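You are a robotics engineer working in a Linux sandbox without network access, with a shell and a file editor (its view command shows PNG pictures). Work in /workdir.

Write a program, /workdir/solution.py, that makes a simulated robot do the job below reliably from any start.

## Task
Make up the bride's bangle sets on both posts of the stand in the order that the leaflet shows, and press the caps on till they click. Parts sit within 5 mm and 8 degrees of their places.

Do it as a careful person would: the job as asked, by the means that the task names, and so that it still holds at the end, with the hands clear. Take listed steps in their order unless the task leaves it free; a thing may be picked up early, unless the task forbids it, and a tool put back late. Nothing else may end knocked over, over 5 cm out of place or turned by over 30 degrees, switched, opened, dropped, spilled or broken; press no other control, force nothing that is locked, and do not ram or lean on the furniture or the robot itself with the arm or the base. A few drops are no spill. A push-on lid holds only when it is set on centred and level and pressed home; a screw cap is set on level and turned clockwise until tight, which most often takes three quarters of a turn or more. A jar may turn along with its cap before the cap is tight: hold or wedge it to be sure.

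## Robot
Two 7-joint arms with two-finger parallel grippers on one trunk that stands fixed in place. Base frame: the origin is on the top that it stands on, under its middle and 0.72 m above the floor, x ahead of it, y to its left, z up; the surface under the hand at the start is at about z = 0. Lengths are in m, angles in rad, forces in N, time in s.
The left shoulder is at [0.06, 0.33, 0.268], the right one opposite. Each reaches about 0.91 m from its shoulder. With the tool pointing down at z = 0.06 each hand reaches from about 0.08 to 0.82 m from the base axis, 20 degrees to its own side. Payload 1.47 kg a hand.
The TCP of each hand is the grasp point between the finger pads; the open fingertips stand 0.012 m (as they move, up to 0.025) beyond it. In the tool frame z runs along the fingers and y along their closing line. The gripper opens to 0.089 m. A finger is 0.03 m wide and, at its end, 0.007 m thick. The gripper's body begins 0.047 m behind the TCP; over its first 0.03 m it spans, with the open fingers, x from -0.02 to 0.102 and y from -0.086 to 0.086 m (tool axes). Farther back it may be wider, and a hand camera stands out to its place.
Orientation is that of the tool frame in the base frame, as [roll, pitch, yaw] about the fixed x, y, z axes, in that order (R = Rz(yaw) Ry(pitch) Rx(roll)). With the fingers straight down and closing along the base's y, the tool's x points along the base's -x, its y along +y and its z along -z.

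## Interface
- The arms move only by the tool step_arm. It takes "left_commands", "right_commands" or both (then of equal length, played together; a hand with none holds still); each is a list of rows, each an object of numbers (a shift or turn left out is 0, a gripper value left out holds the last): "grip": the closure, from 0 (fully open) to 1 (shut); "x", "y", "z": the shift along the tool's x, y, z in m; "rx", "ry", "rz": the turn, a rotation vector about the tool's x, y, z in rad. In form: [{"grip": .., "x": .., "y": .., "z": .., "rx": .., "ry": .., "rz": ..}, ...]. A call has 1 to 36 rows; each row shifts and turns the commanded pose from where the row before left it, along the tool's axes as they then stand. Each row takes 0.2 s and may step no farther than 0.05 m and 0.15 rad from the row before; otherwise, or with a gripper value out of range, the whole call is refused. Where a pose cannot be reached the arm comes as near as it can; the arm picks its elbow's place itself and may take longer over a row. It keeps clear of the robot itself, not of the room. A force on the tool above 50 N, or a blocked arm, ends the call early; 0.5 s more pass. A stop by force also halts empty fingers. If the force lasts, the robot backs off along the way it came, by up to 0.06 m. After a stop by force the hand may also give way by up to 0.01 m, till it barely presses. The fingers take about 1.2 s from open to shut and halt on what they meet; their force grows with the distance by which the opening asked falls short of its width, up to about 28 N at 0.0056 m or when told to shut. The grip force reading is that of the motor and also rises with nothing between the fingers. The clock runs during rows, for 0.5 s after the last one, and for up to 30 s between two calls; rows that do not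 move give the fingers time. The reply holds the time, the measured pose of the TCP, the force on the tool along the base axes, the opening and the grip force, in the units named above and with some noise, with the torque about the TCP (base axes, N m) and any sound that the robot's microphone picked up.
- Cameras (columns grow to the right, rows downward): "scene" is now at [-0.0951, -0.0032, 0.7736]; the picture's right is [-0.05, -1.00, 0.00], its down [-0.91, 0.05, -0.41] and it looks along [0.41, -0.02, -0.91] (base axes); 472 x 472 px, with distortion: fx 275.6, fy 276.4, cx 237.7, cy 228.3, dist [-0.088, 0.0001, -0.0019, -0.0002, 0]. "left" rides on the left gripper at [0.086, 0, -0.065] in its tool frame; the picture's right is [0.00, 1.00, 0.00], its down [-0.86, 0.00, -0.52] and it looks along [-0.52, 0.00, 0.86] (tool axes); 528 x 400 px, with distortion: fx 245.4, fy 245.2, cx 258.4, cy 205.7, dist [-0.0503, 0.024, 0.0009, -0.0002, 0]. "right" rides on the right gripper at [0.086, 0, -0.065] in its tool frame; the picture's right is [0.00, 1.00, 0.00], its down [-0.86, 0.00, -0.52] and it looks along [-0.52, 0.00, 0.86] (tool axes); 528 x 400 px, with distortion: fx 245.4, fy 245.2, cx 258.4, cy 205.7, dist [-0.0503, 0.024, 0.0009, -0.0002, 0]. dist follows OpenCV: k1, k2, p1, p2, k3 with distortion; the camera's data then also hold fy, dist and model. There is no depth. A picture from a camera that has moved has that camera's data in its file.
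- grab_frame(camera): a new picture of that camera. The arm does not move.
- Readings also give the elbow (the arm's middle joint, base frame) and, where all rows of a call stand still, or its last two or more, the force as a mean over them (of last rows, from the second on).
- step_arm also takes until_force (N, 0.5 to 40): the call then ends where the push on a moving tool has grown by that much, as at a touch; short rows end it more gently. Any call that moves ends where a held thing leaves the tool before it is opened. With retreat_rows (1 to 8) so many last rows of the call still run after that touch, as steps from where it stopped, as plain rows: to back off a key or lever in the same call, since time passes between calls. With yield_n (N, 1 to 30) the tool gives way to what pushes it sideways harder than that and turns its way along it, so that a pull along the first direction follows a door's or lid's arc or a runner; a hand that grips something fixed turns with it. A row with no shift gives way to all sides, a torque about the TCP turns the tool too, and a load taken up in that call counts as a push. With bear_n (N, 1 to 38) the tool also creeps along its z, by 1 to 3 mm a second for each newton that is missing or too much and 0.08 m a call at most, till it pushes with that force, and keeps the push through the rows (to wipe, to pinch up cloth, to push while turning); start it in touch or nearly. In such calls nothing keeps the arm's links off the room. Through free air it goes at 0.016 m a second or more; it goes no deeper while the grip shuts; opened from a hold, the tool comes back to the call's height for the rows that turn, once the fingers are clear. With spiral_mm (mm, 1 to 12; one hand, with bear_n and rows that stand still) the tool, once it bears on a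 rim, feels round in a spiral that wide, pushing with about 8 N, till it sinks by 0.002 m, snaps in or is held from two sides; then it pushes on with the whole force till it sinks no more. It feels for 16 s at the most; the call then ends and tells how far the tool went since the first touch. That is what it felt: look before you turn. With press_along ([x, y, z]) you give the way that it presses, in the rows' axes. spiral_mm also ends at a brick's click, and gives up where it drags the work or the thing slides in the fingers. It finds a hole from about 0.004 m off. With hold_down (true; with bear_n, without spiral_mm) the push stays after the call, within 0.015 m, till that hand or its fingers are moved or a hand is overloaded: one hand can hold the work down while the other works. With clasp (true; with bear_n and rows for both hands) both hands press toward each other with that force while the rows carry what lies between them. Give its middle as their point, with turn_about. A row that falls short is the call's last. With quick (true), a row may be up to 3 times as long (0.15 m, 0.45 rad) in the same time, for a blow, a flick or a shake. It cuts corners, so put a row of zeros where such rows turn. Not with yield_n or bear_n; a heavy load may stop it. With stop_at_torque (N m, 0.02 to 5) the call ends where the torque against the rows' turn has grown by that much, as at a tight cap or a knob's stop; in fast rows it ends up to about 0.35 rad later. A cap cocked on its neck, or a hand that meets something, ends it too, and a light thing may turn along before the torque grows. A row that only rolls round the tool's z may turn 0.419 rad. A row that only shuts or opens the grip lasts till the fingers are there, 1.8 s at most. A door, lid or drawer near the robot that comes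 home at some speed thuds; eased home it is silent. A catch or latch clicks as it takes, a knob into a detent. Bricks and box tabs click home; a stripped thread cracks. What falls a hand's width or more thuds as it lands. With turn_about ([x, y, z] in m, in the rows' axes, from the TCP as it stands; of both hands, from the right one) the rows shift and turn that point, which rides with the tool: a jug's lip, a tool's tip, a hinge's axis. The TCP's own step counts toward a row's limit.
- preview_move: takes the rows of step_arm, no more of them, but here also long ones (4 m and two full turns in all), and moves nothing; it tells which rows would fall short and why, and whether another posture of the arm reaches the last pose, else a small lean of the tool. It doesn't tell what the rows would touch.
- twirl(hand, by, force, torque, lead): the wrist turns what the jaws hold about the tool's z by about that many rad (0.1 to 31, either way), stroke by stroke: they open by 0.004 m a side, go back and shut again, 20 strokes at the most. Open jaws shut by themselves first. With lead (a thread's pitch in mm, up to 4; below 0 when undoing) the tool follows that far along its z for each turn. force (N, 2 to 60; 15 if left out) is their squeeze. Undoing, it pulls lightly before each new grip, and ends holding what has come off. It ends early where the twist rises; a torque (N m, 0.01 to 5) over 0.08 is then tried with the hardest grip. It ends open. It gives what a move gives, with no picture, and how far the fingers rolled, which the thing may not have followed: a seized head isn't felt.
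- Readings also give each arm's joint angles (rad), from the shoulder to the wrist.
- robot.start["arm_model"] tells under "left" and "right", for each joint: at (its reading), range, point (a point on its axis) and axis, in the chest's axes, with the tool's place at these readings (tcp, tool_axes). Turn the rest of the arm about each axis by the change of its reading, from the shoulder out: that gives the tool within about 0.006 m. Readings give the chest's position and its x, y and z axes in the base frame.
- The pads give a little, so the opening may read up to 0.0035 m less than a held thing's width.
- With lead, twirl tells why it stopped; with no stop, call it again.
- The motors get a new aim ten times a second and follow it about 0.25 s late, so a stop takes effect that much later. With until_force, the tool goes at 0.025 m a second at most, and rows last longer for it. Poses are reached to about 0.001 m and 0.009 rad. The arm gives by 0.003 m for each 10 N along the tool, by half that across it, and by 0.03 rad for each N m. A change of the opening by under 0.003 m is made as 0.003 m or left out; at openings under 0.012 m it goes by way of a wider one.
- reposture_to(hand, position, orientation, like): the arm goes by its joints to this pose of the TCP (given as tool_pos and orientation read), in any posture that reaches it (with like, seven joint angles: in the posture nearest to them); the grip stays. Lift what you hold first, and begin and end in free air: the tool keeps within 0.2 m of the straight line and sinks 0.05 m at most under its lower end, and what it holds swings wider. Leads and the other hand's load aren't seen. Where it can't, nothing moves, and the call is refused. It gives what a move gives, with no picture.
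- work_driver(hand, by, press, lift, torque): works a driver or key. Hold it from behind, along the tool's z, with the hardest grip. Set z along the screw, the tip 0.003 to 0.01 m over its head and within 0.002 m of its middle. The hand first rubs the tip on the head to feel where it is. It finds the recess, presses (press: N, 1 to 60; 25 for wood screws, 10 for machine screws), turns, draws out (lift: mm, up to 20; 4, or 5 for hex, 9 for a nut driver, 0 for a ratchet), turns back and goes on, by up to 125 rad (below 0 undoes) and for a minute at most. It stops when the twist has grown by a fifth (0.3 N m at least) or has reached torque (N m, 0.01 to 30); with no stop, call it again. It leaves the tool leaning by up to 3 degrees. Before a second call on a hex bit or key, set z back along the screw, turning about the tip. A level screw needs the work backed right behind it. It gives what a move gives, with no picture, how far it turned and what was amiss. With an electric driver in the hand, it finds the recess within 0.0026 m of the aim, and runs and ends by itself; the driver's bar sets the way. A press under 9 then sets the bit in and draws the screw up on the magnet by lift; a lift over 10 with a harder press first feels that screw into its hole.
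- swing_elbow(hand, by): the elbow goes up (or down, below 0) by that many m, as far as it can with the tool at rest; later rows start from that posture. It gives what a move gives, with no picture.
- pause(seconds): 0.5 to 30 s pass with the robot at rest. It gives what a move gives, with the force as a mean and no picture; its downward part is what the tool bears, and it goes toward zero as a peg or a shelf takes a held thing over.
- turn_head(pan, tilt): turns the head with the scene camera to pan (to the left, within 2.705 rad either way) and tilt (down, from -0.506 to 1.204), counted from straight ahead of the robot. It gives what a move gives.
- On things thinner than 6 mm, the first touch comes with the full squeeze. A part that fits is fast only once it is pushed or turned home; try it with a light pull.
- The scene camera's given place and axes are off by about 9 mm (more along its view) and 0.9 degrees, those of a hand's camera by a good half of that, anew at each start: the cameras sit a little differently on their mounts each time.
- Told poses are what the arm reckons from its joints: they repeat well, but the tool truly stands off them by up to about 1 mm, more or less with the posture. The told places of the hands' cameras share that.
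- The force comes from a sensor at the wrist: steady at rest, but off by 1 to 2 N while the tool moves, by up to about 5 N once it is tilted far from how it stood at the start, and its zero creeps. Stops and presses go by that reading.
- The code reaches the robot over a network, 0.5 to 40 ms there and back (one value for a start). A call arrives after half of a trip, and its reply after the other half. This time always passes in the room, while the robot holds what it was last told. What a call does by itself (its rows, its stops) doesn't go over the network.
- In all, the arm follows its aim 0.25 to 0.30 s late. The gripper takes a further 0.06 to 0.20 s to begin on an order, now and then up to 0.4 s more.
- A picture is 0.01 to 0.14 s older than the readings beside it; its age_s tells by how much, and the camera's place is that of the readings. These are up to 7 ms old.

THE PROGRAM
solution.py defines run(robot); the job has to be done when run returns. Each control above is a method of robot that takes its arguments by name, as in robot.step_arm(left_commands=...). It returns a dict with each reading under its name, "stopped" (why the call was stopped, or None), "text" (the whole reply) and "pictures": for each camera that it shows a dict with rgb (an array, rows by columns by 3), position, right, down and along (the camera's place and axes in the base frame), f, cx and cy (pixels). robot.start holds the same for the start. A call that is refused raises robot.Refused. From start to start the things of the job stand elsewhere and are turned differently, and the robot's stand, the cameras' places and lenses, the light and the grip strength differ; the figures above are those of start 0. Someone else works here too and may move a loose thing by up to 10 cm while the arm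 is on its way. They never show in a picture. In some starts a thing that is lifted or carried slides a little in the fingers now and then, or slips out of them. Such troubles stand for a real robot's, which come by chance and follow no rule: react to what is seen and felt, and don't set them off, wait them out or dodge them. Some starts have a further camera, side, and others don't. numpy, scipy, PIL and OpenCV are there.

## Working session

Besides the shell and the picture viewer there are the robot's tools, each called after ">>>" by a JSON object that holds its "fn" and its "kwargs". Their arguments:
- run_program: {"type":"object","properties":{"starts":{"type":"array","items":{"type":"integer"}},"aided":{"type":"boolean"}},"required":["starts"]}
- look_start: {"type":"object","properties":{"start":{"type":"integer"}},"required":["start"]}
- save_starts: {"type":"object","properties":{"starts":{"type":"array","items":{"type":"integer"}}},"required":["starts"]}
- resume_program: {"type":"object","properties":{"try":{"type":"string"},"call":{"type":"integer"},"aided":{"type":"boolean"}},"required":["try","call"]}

Start 0 reads:
time_s: 0.0
left_tool_pos: [0.4284, 0.4587, 0.3602]
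left_orientation: [3.141, 0.0, -3.142]
left_force: [0.0, 0.0, 0.0]
left_wrist_torque: [0.0, 0.0, 0.0]
left_grip_width: 0.0887
left_finger_force: 0.0
left_joint angles: [-1.056, -0.365, 0.579, 1.958, 0.197, 1.494, 2.618]
left_elbow: [0.0541, 0.261, 0.5569]
right_tool_pos: [0.4618, -0.0289, 0.323]
right_orientation: [3.142, 0.0, 3.14]
right_force: [0.0, 0.0, 0.0]
right_wrist_torque: [0.0, 0.0, 0.0]
right_grip_width: 0.0887
right_finger_force: 0.1
right_joint angles: [0.428, 0.08, 0.227, 1.676, -0.017, 1.388, -2.484]
right_elbow: [0.1229, -0.2879, 0.5559]
chest position: [0.0001, 0.0002, 0.2681]
chest axes: [[1.0, -0.0004, 0.0], [0.0004, 1.0, 0.0], [0.0, 0.0, 1.0]]
head pan, tilt: [-0.051, 1.147]
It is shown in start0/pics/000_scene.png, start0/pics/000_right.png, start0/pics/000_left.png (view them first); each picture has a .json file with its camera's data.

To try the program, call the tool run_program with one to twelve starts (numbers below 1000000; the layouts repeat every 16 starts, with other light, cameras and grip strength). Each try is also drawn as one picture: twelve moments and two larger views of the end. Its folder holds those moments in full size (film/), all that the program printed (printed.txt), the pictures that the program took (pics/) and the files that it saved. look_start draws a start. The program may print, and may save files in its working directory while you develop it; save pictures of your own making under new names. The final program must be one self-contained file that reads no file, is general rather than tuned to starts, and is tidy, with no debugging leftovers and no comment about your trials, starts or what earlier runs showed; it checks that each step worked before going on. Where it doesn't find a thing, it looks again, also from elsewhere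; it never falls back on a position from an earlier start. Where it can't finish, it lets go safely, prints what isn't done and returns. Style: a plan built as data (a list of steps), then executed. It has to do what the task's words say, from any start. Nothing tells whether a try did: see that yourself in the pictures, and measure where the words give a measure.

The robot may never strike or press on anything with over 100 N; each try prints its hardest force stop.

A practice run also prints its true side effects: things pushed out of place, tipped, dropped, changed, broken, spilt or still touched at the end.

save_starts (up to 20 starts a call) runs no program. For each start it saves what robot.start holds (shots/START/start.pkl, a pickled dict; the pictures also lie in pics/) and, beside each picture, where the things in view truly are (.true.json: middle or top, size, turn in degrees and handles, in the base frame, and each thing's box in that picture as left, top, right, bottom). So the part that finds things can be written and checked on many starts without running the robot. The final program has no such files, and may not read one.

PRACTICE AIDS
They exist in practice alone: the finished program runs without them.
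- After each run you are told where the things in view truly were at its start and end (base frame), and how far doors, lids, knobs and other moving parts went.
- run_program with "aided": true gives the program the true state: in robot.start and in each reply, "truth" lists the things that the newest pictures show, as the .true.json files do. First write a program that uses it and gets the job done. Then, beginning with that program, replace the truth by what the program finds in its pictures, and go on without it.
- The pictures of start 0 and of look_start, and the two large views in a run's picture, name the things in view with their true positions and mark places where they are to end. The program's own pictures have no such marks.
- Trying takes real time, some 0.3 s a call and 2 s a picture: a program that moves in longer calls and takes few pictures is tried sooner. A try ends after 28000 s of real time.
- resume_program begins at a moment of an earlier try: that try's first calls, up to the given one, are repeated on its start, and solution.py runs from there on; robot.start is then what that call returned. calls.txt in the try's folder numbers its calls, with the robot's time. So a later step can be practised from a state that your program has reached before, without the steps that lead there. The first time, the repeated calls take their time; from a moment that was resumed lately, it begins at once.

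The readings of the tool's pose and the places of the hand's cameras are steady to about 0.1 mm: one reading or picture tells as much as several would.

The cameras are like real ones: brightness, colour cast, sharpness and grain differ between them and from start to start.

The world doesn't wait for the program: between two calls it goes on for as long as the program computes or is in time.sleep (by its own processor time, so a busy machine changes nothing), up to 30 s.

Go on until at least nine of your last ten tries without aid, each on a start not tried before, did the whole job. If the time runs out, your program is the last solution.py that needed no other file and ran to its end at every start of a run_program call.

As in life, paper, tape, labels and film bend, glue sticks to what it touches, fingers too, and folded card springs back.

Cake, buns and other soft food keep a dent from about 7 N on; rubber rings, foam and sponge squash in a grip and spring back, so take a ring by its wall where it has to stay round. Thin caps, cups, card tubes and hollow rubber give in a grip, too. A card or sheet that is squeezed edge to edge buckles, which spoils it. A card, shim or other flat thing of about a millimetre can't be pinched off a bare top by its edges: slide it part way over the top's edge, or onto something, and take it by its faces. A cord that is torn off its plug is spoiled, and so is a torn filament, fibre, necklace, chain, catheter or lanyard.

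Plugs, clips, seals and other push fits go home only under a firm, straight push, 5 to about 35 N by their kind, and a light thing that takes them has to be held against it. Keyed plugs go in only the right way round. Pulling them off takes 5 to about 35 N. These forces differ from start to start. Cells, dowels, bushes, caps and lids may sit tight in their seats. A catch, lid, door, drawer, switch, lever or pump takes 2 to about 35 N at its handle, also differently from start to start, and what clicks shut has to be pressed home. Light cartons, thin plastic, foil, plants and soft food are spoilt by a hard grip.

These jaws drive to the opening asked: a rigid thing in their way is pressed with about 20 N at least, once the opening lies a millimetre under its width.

```bash
cd /workdir; ls -laR . | head -50; cat start0/pics/*.json; nproc; free -g
```

```text
.:
total 16
drwxr-xr-x  4 agent agent 4096 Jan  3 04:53 .
drwxr-xr-x 22 root  root  4096 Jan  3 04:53 ..
drwxr-xr-x  2 agent agent 4096 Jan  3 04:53 pics
drwxr-xr-x  3 agent agent 4096 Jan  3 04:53 start0

./pics:
total 8
drwxr-xr-x 2 agent agent 4096 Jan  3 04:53 .
drwxr-xr-x 4 agent agent 4096 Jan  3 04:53 ..

./start0:
total 12
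drwxr-xr-x 3 agent agent 4096 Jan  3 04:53 .
drwxr-xr-x 4 agent agent 4096 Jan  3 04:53 ..
drwxr-xr-x 2 agent agent 4096 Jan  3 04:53 pics

./start0/pics:
total 948
drwxr-xr-x 2 agent agent   4096 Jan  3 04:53 .
drwxr-xr-x 3 agent agent   4096 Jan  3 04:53 ..
-rw-r--r-- 1 agent agent    275 Jan  1  1970 000_left.json
-rw-r--r-- 1 agent agent 283944 Jan  1  1970 000_left.png
-rw-r--r-- 1 agent agent    275 Jan  1  1970 000_right.json
-rw-r--r-- 1 agent agent 341455 Jan  1  1970 000_right.png
-rw-r--r-- 1 agent agent    280 Jan  1  1970 000_scene.json
-rw-r--r-- 1 agent agent 317128 Jan  1  1970 000_scene.png
{"position": [0.3424, 0.4597, 0.4251], "right": [0.0015, 1.0, -0.0012], "down": [0.8553, -0.0007, 0.5182], "along": [0.5182, -0.0018, -0.8553], "f": 245.4, "cx": 258.4, "cy": 205.7, "fy": 245.2, "dist": [-0.0503, 0.024, 0.0009, -0.0002, 0], "model": "radial", "age_s": 0.027}{"position": [0.3743, -0.0294, 0.3868], "right": [0.002, 1.0, -0.0001], "down": [0.8555, -0.0016, 0.5179], "along": [0.5179, -0.0011, -0.8555], "f": 245.4, "cx": 258.4, "cy": 205.7, "fy": 245.2, "dist": [-0.0503, 0.024, 0.0009, -0.0002, 0], "model": "radial", "age_s": 0.034}{"position": [-0.0951, -0.0032, 0.7736], "right": [-0.0503, -0.9987, 0.0], "down": [-0.9103, 0.0458, -0.4113], "along": [0.4108, -0.0207, -0.9115], "f": 275.6, "cx": 237.7, "cy": 228.3, "fy": 276.4, "dist": [-0.088, 0.0001, -0.0019, -0.0002, 0], "model": "radial", "age_s": 0.044}2
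               total        used        free      shared  buff/cache   available
Mem:               3           0           3           0           0           3
Swap:              0           0           0
```

View /workdir/start0/pics/000_scene.png

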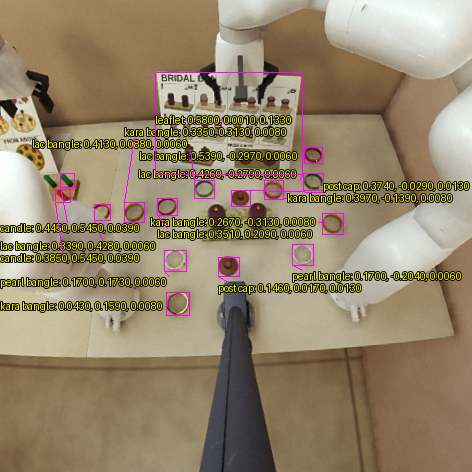

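View /workdir/start0/pics/000_right.png

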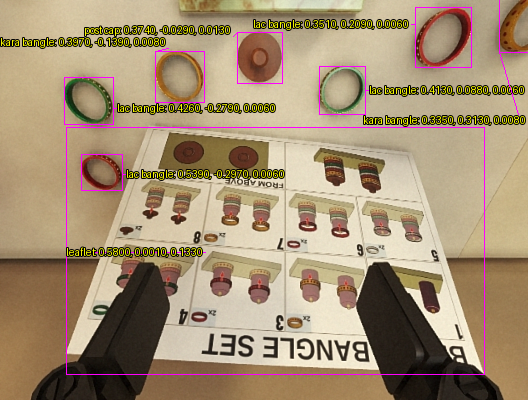

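View /workdir/start0/pics/000_left.png

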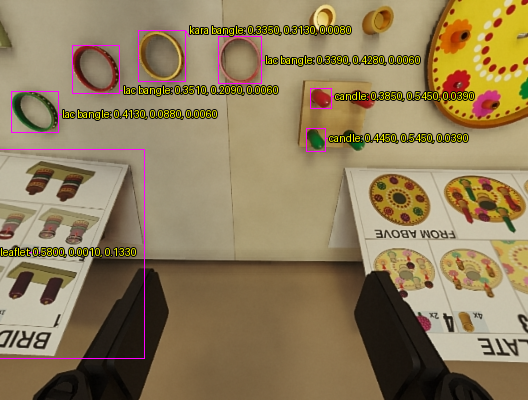

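>>> {"fn": "save_starts", "kwargs": {"starts": [0,1,2,3,4,5,6,7,8,9,10,11,12,13,14,15,16,17,18,19]}}

```text
shots/0: start.pkl, pics/000_scene.true.json, pics/000_right.true.json, pics/000_left.true.json
shots/1: start.pkl, pics/000_scene.true.json, pics/000_right.true.json, pics/000_left.true.json, pics/000_side.true.json
shots/2: start.pkl, pics/000_scene.true.json, pics/000_right.true.json, pics/000_left.true.json, pics/000_side.true.json
shots/3: start.pkl, pics/000_scene.true.json, pics/000_right.true.json, pics/000_left.true.json
shots/4: start.pkl, pics/000_scene.true.json, pics/000_right.true.json, pics/000_left.true.json, pics/000_side.true.json
shots/5: start.pkl, pics/000_scene.true.json, pics/000_right.true.json, pics/000_left.true.json, pics/000_side.true.json
shots/6: start.pkl, pics/000_scene.true.json, pics/000_right.true.json, pics/000_left.true.json, pics/000_side.true.json
shots/7: start.pkl, pics/000_scene.true.json, pics/000_right.true.json, pics/000_left.true.json, pics/000_side.true.json
shots/8: start.pkl, pics/000_scene.true.json, pics/000_right.true.json, pics/000_left.true.json, pics/000_side.true.json
shots/9: start.pkl, pics/000_scene.true.json, pics/000_right.true.json, pics/000_left.true.json, pics/000_side.true.json
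shots/10: start.pkl, pics/000_scene.true.json, pics/000_right.true.json, pics/000_left.true.json, pics/000_side.true.json
shots/11: start.pkl, pics/000_scene.true.json, pics/000_right.true.json, pics/000_left.true.json
shots/12: start.pkl, pics/000_scene.true.json, pics/000_right.true.json, pics/000_left.true.json
shots/13: start.pkl, pics/000_scene.true.json, pics/000_right.true.json, pics/000_left.true.json
shots/14: start.pkl, pics/000_scene.true.json, pics/000_right.true.json, pics/000_left.true.json, pics/000_side.true.json
shots/15: start.pkl, pics/000_scene.true.json, pics/000_right.true.json, pics/000_left.true.json
shots/16: start.pkl, pics/000_scene.true.json, pics/000_right.true.json, pics/000_left.true.json, pics/000_side.true.json
shots/17: start.pkl, pics/000_scene.true.json, pics/000_right.true.json, pics/000_left.true.json, pics/000_side.true.json
shots/18: start.pkl, pics/000_scene.true.json, pics/000_right.true.json, pics/000_left.true.json
shots/19: start.pkl, pics/000_scene.true.json, pics/000_right.true.json, pics/000_left.true.json
```

```bash
cd /workdir; ls shots/0 shots/0/pics shots/1/pics; cat shots/0/pics/000_scene.true.json; python3 -c "
import pickle
d=pickle.load(open('shots/1/start.pkl','rb'))
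for k,v in d.items():
    if k=='pictures':
        for c,p in v.items():
            print(c,{a:(b if a!='rgb' else b.shape) for a,b in p.items()})
    else: print(k,v)
"; python3 -V; pip list 2>/dev/null
```

```text
shots/0:
pics
start.pkl

shots/0/pics:
000_left.json
000_left.png
000_left.true.json
000_right.json
000_right.png
000_right.true.json
000_scene.json
000_scene.png
000_scene.true.json

shots/1/pics:
000_left.json
000_left.png
000_left.true.json
000_right.json
000_right.png
000_right.true.json
000_scene.json
000_scene.png
000_scene.true.json
000_side.json
000_side.png
000_side.true.json
{"time_s": 0.0, "things": [{"name": "kara bangle", "centre": [0.043, 0.159, 0.008], "size": [0.062, 0.062, 0.016], "yaw": 143.0, "tilt": 0, "foot_top_z": [0.0, 0.016], "box": [166, 292, 189, 315]}, {"name": "kara bangle", "centre": [0.267, -0.313, 0.008], "size": [0.062, 0.062, 0.016], "yaw": 85.0, "tilt": 0, "foot_top_z": [0.0, 0.016], "box": [322, 213, 343, 234]}, {"name": "lac bangle", "centre": [0.539, -0.297, 0.006], "size": [0.062, 0.062, 0.012], "yaw": 116.0, "tilt": 0, "foot_top_z": [0.0, 0.012], "box": [304, 147, 322, 163]}, {"name": "lac bangle", "centre": [0.351, 0.209, 0.006], "size": [0.062, 0.062, 0.012], "yaw": -177.0, "tilt": 0, "foot_top_z": [0.0, 0.012], "box": [157, 198, 177, 215]}, {"name": "lac bangle", "centre": [0.426, -0.279, 0.006], "size": [0.062, 0.062, 0.012], "yaw": -123.0, "tilt": 0, "foot_top_z": [0.0, 0.012], "box": [303, 173, 323, 190]}, {"name": "lac bangle", "centre": [0.413, 0.088, 0.006], "size": [0.062, 0.062, 0.012], "yaw": 87.0, "tilt": 0, "foot_top_z": [0.0, 0.012], "box": [194, 180, 214, 198]}, {"name": "pearl bangle", "centre": [0.17, -0.204, 0.006], "size": [0.062, 0.062, 0.012], "yaw": 115.0, "tilt": 0, "foot_top_z": [0.0, 0.012],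 "box": [292, 244, 313, 265]}, {"name": "pearl bangle", "centre": [0.17, 0.173, 0.006], "size": [0.062, 0.062, 0.012], "yaw": 134.0, "tilt": 0, "foot_top_z": [0.0, 0.012], "box": [164, 250, 186, 271]}, {"name": "lac bangle", "centre": [0.339, 0.428, 0.006], "size": [0.062, 0.062, 0.012], "yaw": 96.0, "tilt": 0, "foot_top_z": [0.0, 0.012], "box": [94, 204, 110, 220]}, {"name": "kara bangle", "centre": [0.335, 0.313, 0.008], "size": [0.062, 0.062, 0.016], "yaw": -166.0, "tilt": 0, "foot_top_z": [0.0, 0.016], "box": [124, 202, 144, 222]}, {"name": "kara bangle", "centre": [0.397, -0.139, 0.008], "size": [0.062, 0.062, 0.016], "yaw": 31.0, "tilt": 0, "foot_top_z": [0.0, 0.016], "box": [264, 180, 283, 199]}, {"name": "post cap", "centre": [0.146, 0.017, 0.013], "size": [0.06, 0.06, 0.026], "yaw": 140.0, "tilt": 0, "foot_top_z": [0.0, 0.026], "box": [218, 257, 239, 276]}, {"name": "post cap", "centre": [0.374, -0.029, 0.013], "size": [0.06, 0.06, 0.026], "yaw": 0.0, "tilt": 0, "foot_top_z": [0.0, 0.026], "box": [231, 190, 250, 206]}, {"name": "leaflet", "centre": [0.58, 0.001, 0.133], "size": [0.42, 0.193, 0.265], "yaw": -96.0, "tilt": 0, "foot_top_z": [0.0, 0.265], "box": [155, 72, 302, 174]}, {"name": "candle", "centre": [0.445, 0.545, 0.039], "size": [0.018, 0.018, 0.078], "yaw": 180.0, "tilt": 0, "foot_top_z": [0.0, 0.078], "box": [60, 173, 74, 187]}, {"name": "candle", "centre": [0.385, 0.545, 0.039], "size": [0.018, 0.018, 0.078], "yaw": 180.0, "tilt": 0, "foot_top_z": [0.0, 0.078], "box": [55, 189, 70, 202]}]}stopped None
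text time_s: 0.0
left_tool_pos: [0.3752, 0.2701, 0.3305]
left_orientation: [3.141, 0.0, 3.142]
left_force: [0.0, 0.0, 0.0]
left_wrist_torque: [0.0, 0.0, 0.0]
left_grip_width: 0.0889
left_finger_force: 0.0
left_joint angles: [1.297, -0.827, -0.721, 2.208, -0.508, 1.613, -2.405]
left_elbow: [0.042, 0.5209, 0.4951]
right_tool_pos: [0.4571, -0.0723, 0.2638]
right_orientation: [-3.141, 0.0, -3.142]
right_force: [0.0, 0.0, 0.0]
right_wrist_torque: [0.0, 0.0, 0.0]
right_grip_width: 0.0889
right_finger_force: 0.1
right_joint angles: [1.031, -0.009, -0.454, 1.948, -0.005, 1.203, -2.562]
right_elbow: [0.103, -0.304, 0.5611]
chest position: [0.0001, -0.0001, 0.268]
chest axes: [[1.0, 0.0, 0.0], [0.0, 1.0, 0.0], [0.0, 0.0, 1.0]]
head pan, tilt: [0.045, 1.162]
time_s 0.0
left_tool_pos [0.3752, 0.2701, 0.3305]
left_orientation [3.141, 0.0, 3.142]
left_force [0.0, 0.0, 0.0]
left_wrist_torque [0.0, 0.0, 0.0]
left_grip_width 0.0889
left_finger_force 0.0
left_joint angles [1.297, -0.827, -0.721, 2.208, -0.508, 1.613, -2.405]
left_elbow [0.042, 0.5209, 0.4951]
right_tool_pos [0.4571, -0.0723, 0.2638]
right_orientation [-3.141, 0.0, -3.142]
right_force [0.0, 0.0, 0.0]
right_wrist_torque [0.0, 0.0, 0.0]
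right_grip_width 0.0889
right_finger_force 0.1
right_joint angles [1.031, -0.009, -0.454, 1.948, -0.005, 1.203, -2.562]
right_elbow [0.103, -0.304, 0.5611]
chest position [0.0001, -0.0001, 0.268]
chest axes [[1.0, 0.0, 0.0], [0.0, 1.0, 0.0], [0.0, 0.0, 1.0]]
head pan, tilt [0.045, 1.162]
scene {'position': array([-0.0962,  0.0029,  0.7727]), 'right': array([ 0.0461, -0.9989,  0.    ]), 'down': array([-0.9165, -0.0423, -0.3978]), 'along': array([ 0.3974,  0.0184, -0.9175]), 'f': 280.5, 'cx': 237.7, 'cy': 228.3, 'fy': 281.4, 'dist': array([-0.088 ,  0.0001, -0.0019, -0.0002,  0.    ]), 'model': 'radial', 'age_s': 0.02, 'rgb': (472, 472, 3)}
right {'position': array([ 0.3695, -0.0724,  0.3276]), 'right': array([-2.e-04,  1.e+00, -9.e-04]), 'down': array([8.561e-01, 6.000e-04, 5.168e-01]), 'along': array([ 5.168e-01, -6.000e-04, -8.561e-01]), 'f': 245.4, 'cx': 258.4, 'cy': 205.7, 'fy': 245.2, 'dist': array([-0.0503,  0.024 ,  0.0009, -0.0002,  0.    ]), 'model': 'radial', 'age_s': 0.041, 'rgb': (400, 528, 3)}
left {'position': array([0.2893, 0.271 , 0.3956]), 'right': array([-6.e-04,  1.e+00, -1.e-03]), 'down': array([0.8561, 0.0011, 0.5167]), 'along': array([ 5.167e-01, -6.000e-04, -8.561e-01]), 'f': 245.4, 'cx': 258.4, 'cy': 205.7, 'fy': 245.2, 'dist': array([-0.0503,  0.024 ,  0.0009, -0.0002,  0.    ]), 'model': 'radial', 'age_s': 0.019, 'rgb': (400, 528, 3)}
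side {'position': array([-2.2025,  1.0468,  0.9058]), 'right': array([-0.3593, -0.9332,  0.    ]), 'down': array([-0.2586,  0.0995, -0.9608]), 'along': array([ 0.8967, -0.3452, -0.2771]), 'f': 461.6, 'cx': 268.0, 'cy': 168.0, 'age_s': 0.02, 'rgb': (336, 536, 3)}
arm_model {'left': {'at': [1.29643, -0.82729, -0.72134, 2.20767, -0.50754, 1.61251, -2.40559], 'range': [[-3.05433, 3.05433], [-2.02458, 2.05949], [-3.05433, 3.05433], [-0.05236, 3.15905], [-3.05433, 3.05433], [-1.65806, 3.10669], [-3.05433, 3.05433]], 'point': [[0.06, 0.33, 0.0], [0.06, 0.33, 0.0], [0.0016, 0.5376, 0.1984], [0.0422, 0.5213, 0.2274], [0.319, 0.3213, 0.3093], [0.319, 0.3213, 0.3093], [0.3752, 0.2703, 0.2124]], 'axis': [[0.0, 0.0, -1.0], [0.9626, 0.2709, 0.0], [0.1994, -0.7086, -0.6769], [0.6018, 0.6337, -0.4861], [-0.7403, 0.671, -0.0418], [0.6716, 0.7409, -0.0005], [0.0002, 0.0004, 1.0]], 'slides': [False, False, False, False, False, False, False], 'tcp': [0.3752, 0.2702, 0.0626], 'tool_axes': [[-1.0, 0.0003, 0.0002], [0.0003, 1.0, -0.0004], [-0.0002, -0.0004, -1.0]]}, 'right': {'at': [1.03062, -0.00942, -0.45309, 1.94709, -0.00454, 1.20306, -2.56197], 'range': [[-3.05433, 3.05433], [-2.02458, 2.05949], [-3.05433, 3.05433], [-0.05236, 3.15905], [-3.05433, 3.05433], [-1.65806, 3.10669], [-3.05433, 3.05433]], 'point': [[0.06, -0.33, 0.0], [0.06, -0.33, 0.0], [0.0586, -0.3324, 0.293], [0.1026, -0.3037, 0.2935], [0.3935, -0.1138, 0.2427], [0.3935, -0.1138, 0.2427], [0.4571, -0.0722, 0.1457]], 'axis': [[0.0, 0.0, 1.0], [-0.8576, 0.5143, 0.0], [-0.0049, -0.0081, 1.0], [-0.546, 0.8378, 0.0041], [0.781, 0.5108, -0.3595], [-0.5474, 0.8369, -0.0001], [0.0, -0.0001, -1.0]], 'slides': [False, False, False, False, False, False, False], 'tcp': [0.4571, -0.0722, -0.0041], 'tool_axes': [[-1.0, 0.0003, 0.0], [0.0003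, 1.0, -0.0001], [0.0, -0.0001, -1.0]]}}
Python 3.13.15
```

```bash
cd /workdir; mkdir -p v; cat > mont.py <<'E'
import pickle,cv2,numpy as np,sys
def load(s): return pickle.load(open(f'shots/{s}/start.pkl','rb'))
for k in range(4):
    ims=[]
    for s in range(4*k,4*k+4):
        d=load(s); im=d['pictures']['scene']['rgb'][40:380,:,::-1]
        im=cv2.resize(im,None,fx=2,fy=2,interpolation=cv2.INTER_CUBIC)
        cv2.putText(im,str(s),(10,30),0,1,(255,255,0),2)
        ims.append(im)
    cv2.imwrite(f'v/scene{k}.jpg',np.vstack([np.hstack(ims[:2]),np.hstack(ims[2:])]))
E
python3 mont.py; python3 -c "
import json,glob
for s in range(20):
    T={}
    for f in glob.glob(f'shots/{s}/pics/*.true.json'):
        for t in json.load(open(f))['things']:
            T[(t['name'],tuple(t['centre']))]=t
    from collections import Counter
    print(s,dict(Counter(k[0] for k in T)))
    for k,t in T.items():
        if 'bangle' in k[0] and 'stand' not in k[0] or k[0] in('post cap','candle'): continue
        if 'stand' in k[0] or 'leaflet' in k[0]: print('   ',{a:b for a,b in t.items() if a!='box'})
"; python3 -c "
import pkgutil; print([m.name for m in pkgutil.iter_modules() if 'site-packages' in str(m.module_finder)])"; which gcc g++ cc
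```

```text
0 {'kara bangle': 4, 'lac bangle': 5, 'pearl bangle': 2, 'post cap': 2, 'leaflet': 1, 'candle': 2}
    {'name': 'leaflet', 'centre': [0.58, 0.001, 0.133], 'size': [0.42, 0.193, 0.265], 'yaw': -96.0, 'tilt': 0, 'foot_top_z': [0.0, 0.265]}
1 {'kara bangle': 4, 'lac bangle': 6, 'pearl bangle': 2, 'post cap': 2, 'leaflet': 1, 'bridal bangle stand': 1}
    {'name': 'leaflet', 'centre': [0.6, 0.073, 0.133], 'size': [0.42, 0.193, 0.265], 'yaw': -85.0, 'tilt': 0, 'foot_top_z': [0.0, 0.265]}
    {'name': 'bridal bangle stand', 'centre': [0.275, -0.015, 0.057], 'size': [0.22, 0.1, 0.114], 'yaw': -90.0, 'tilt': 0, 'foot_top_z': [0.0, 0.114]}
2 {'kara bangle': 4, 'lac bangle': 6, 'pearl bangle': 2, 'post cap': 2, 'candle': 2}
3 {'kara bangle': 4, 'lac bangle': 6, 'pearl bangle': 2, 'post cap': 2, 'leaflet': 1, 'candle': 1}
    {'name': 'leaflet', 'centre': [0.616, -0.028, 0.133], 'size': [0.42, 0.193, 0.265], 'yaw': -90.0, 'tilt': 0, 'foot_top_z': [0.0, 0.265]}
4 {'kara bangle': 4, 'lac bangle': 6, 'pearl bangle': 2, 'post cap': 2, 'leaflet': 1, 'bridal bangle stand': 1}
    {'name': 'leaflet', 'centre': [0.616, -0.05, 0.133], 'size': [0.42, 0.193, 0.265], 'yaw': -91.0, 'tilt': 0, 'foot_top_z': [0.0, 0.265]}
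    {'name': 'bridal bangle stand', 'centre': [0.275, -0.115, 0.057], 'size': [0.22, 0.1, 0.114], 'yaw': -90.0, 'tilt': 0, 'foot_top_z': [0.0, 0.114]}
5 {'kara bangle': 4, 'lac bangle': 6, 'pearl bangle': 2, 'post cap': 2, 'candle': 2}
6 {'kara bangle': 4, 'lac bangle': 5, 'pearl bangle': 2, 'post cap': 2, 'bridal bangle stand': 1, 'leaflet': 1, 'candle': 1}
    {'name': 'bridal bangle stand', 'centre': [0.275, -0.115, 0.057], 'size': [0.22, 0.1, 0.114], 'yaw': -90.0, 'tilt': 0, 'foot_top_z': [0.0, 0.114]}
    {'name': 'leaflet', 'centre': [0.62, -0.148, 0.133], 'size': [0.42, 0.193, 0.265], 'yaw': -90.0, 'tilt': 0, 'foot_top_z': [0.0, 0.265]}
7 {'kara bangle': 4, 'lac bangle': 6, 'pearl bangle': 2, 'post cap': 2, 'candle': 2}
8 {'kara bangle': 4, 'lac bangle': 6, 'pearl bangle': 2, 'post cap': 2, 'leaflet': 1, 'bridal bangle stand': 1}
    {'name': 'leaflet', 'centre': [0.609, -0.114, 0.133], 'size': [0.42, 0.193, 0.265], 'yaw': -96.0, 'tilt': 0, 'foot_top_z': [0.0, 0.265]}
    {'name': 'bridal bangle stand', 'centre': [0.275, -0.115, 0.057], 'size': [0.22, 0.1, 0.114], 'yaw': -90.0, 'tilt': 0, 'foot_top_z': [0.0, 0.114]}
9 {'kara bangle': 4, 'lac bangle': 6, 'pearl bangle': 2, 'post cap': 2, 'candle': 2}
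10 {'kara bangle': 4, 'lac bangle': 6, 'pearl bangle': 2, 'post cap': 2, 'candle': 2}
11 {'kara bangle': 4, 'lac bangle': 5, 'pearl bangle': 2, 'post cap': 2, 'leaflet': 1, 'candle': 2}
    {'name': 'leaflet', 'centre': [0.616, 0.131, 0.133], 'size': [0.42, 0.193, 0.265], 'yaw': -93.0, 'tilt': 0, 'foot_top_z': [0.0, 0.265]}
12 {'kara bangle': 4, 'lac bangle': 5, 'pearl bangle': 1, 'post cap': 2, 'bridal bangle stand': 1, 'leaflet': 1, 'candle': 2}
    {'name': 'bridal bangle stand', 'centre': [0.275, -0.115, 0.057], 'size': [0.22, 0.1, 0.114], 'yaw': -90.0, 'tilt': 0, 'foot_top_z': [0.0, 0.114]}
    {'name': 'leaflet', 'centre': [0.6, -0.122, 0.133], 'size': [0.42, 0.193, 0.265], 'yaw': -90.0, 'tilt': 0, 'foot_top_z': [0.0, 0.265]}
13 {'kara bangle': 4, 'lac bangle': 5, 'pearl bangle': 2, 'post cap': 2, 'leaflet': 1, 'bridal bangle stand': 1, 'candle': 1}
    {'name': 'leaflet', 'centre': [0.626, 0.021, 0.133], 'size': [0.42, 0.193, 0.265], 'yaw': -89.0, 'tilt': 0, 'foot_top_z': [0.0, 0.265]}
    {'name': 'bridal bangle stand', 'centre': [0.275, -0.015, 0.057], 'size': [0.22, 0.1, 0.114], 'yaw': -90.0, 'tilt': 0, 'foot_top_z': [0.0, 0.114]}
14 {'kara bangle': 4, 'lac bangle': 6, 'pearl bangle': 2, 'post cap': 2, 'candle': 2}
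15 {'kara bangle': 4, 'lac bangle': 6, 'pearl bangle': 2, 'post cap': 2, 'candle': 2}
16 {'kara bangle': 4, 'lac bangle': 5, 'pearl bangle': 2, 'post cap': 2, 'candle': 3}
17 {'kara bangle': 4, 'lac bangle': 6, 'pearl bangle': 2, 'post cap': 2, 'bridal bangle stand': 1, 'leaflet': 1}
    {'name': 'bridal bangle stand', 'centre': [0.275, -0.015, 0.057], 'size': [0.22, 0.1, 0.114], 'yaw': -90.0, 'tilt': 0, 'foot_top_z': [0.0, 0.114]}
    {'name': 'leaflet', 'centre': [0.6, 0.073, 0.133], 'size': [0.42, 0.193, 0.265], 'yaw': -85.0, 'tilt': 0, 'foot_top_z': [0.0, 0.265]}
18 {'kara bangle': 4, 'lac bangle': 5, 'pearl bangle': 2, 'post cap': 2, 'leaflet': 1, 'candle ferrule': 2}
    {'name': 'leaflet', 'centre': [0.612, -0.01, 0.133], 'size': [0.42, 0.193, 0.265], 'yaw': -91.0, 'tilt': 0, 'foot_top_z': [0.0, 0.265]}
19 {'kara bangle': 4, 'lac bangle': 6, 'pearl bangle': 2, 'post cap': 2, 'leaflet': 1, 'candle': 1}
    {'name': 'leaflet', 'centre': [0.616, -0.029, 0.133], 'size': [0.42, 0.193, 0.265], 'yaw': -90.0, 'tilt': 0, 'foot_top_z': [0.0, 0.265]}
['OpenGL', 'PIL', 'absl', 'etils', 'fsspec', 'glfw', 'importlib_resources', 'mujoco', 'numpy', 'scipy', 'typing_extensions', 'zipp']which: no gcc in (/usr/local/sbin:/usr/local/bin:/usr/sbin:/usr/bin:/sbin:/bin)
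which: no g++ in (/usr/local/sbin:/usr/local/bin:/usr/sbin:/usr/bin:/sbin:/bin)
which: no cc in (/usr/local/sbin:/usr/local/bin:/usr/sbin:/usr/bin:/sbin:/bin)
```

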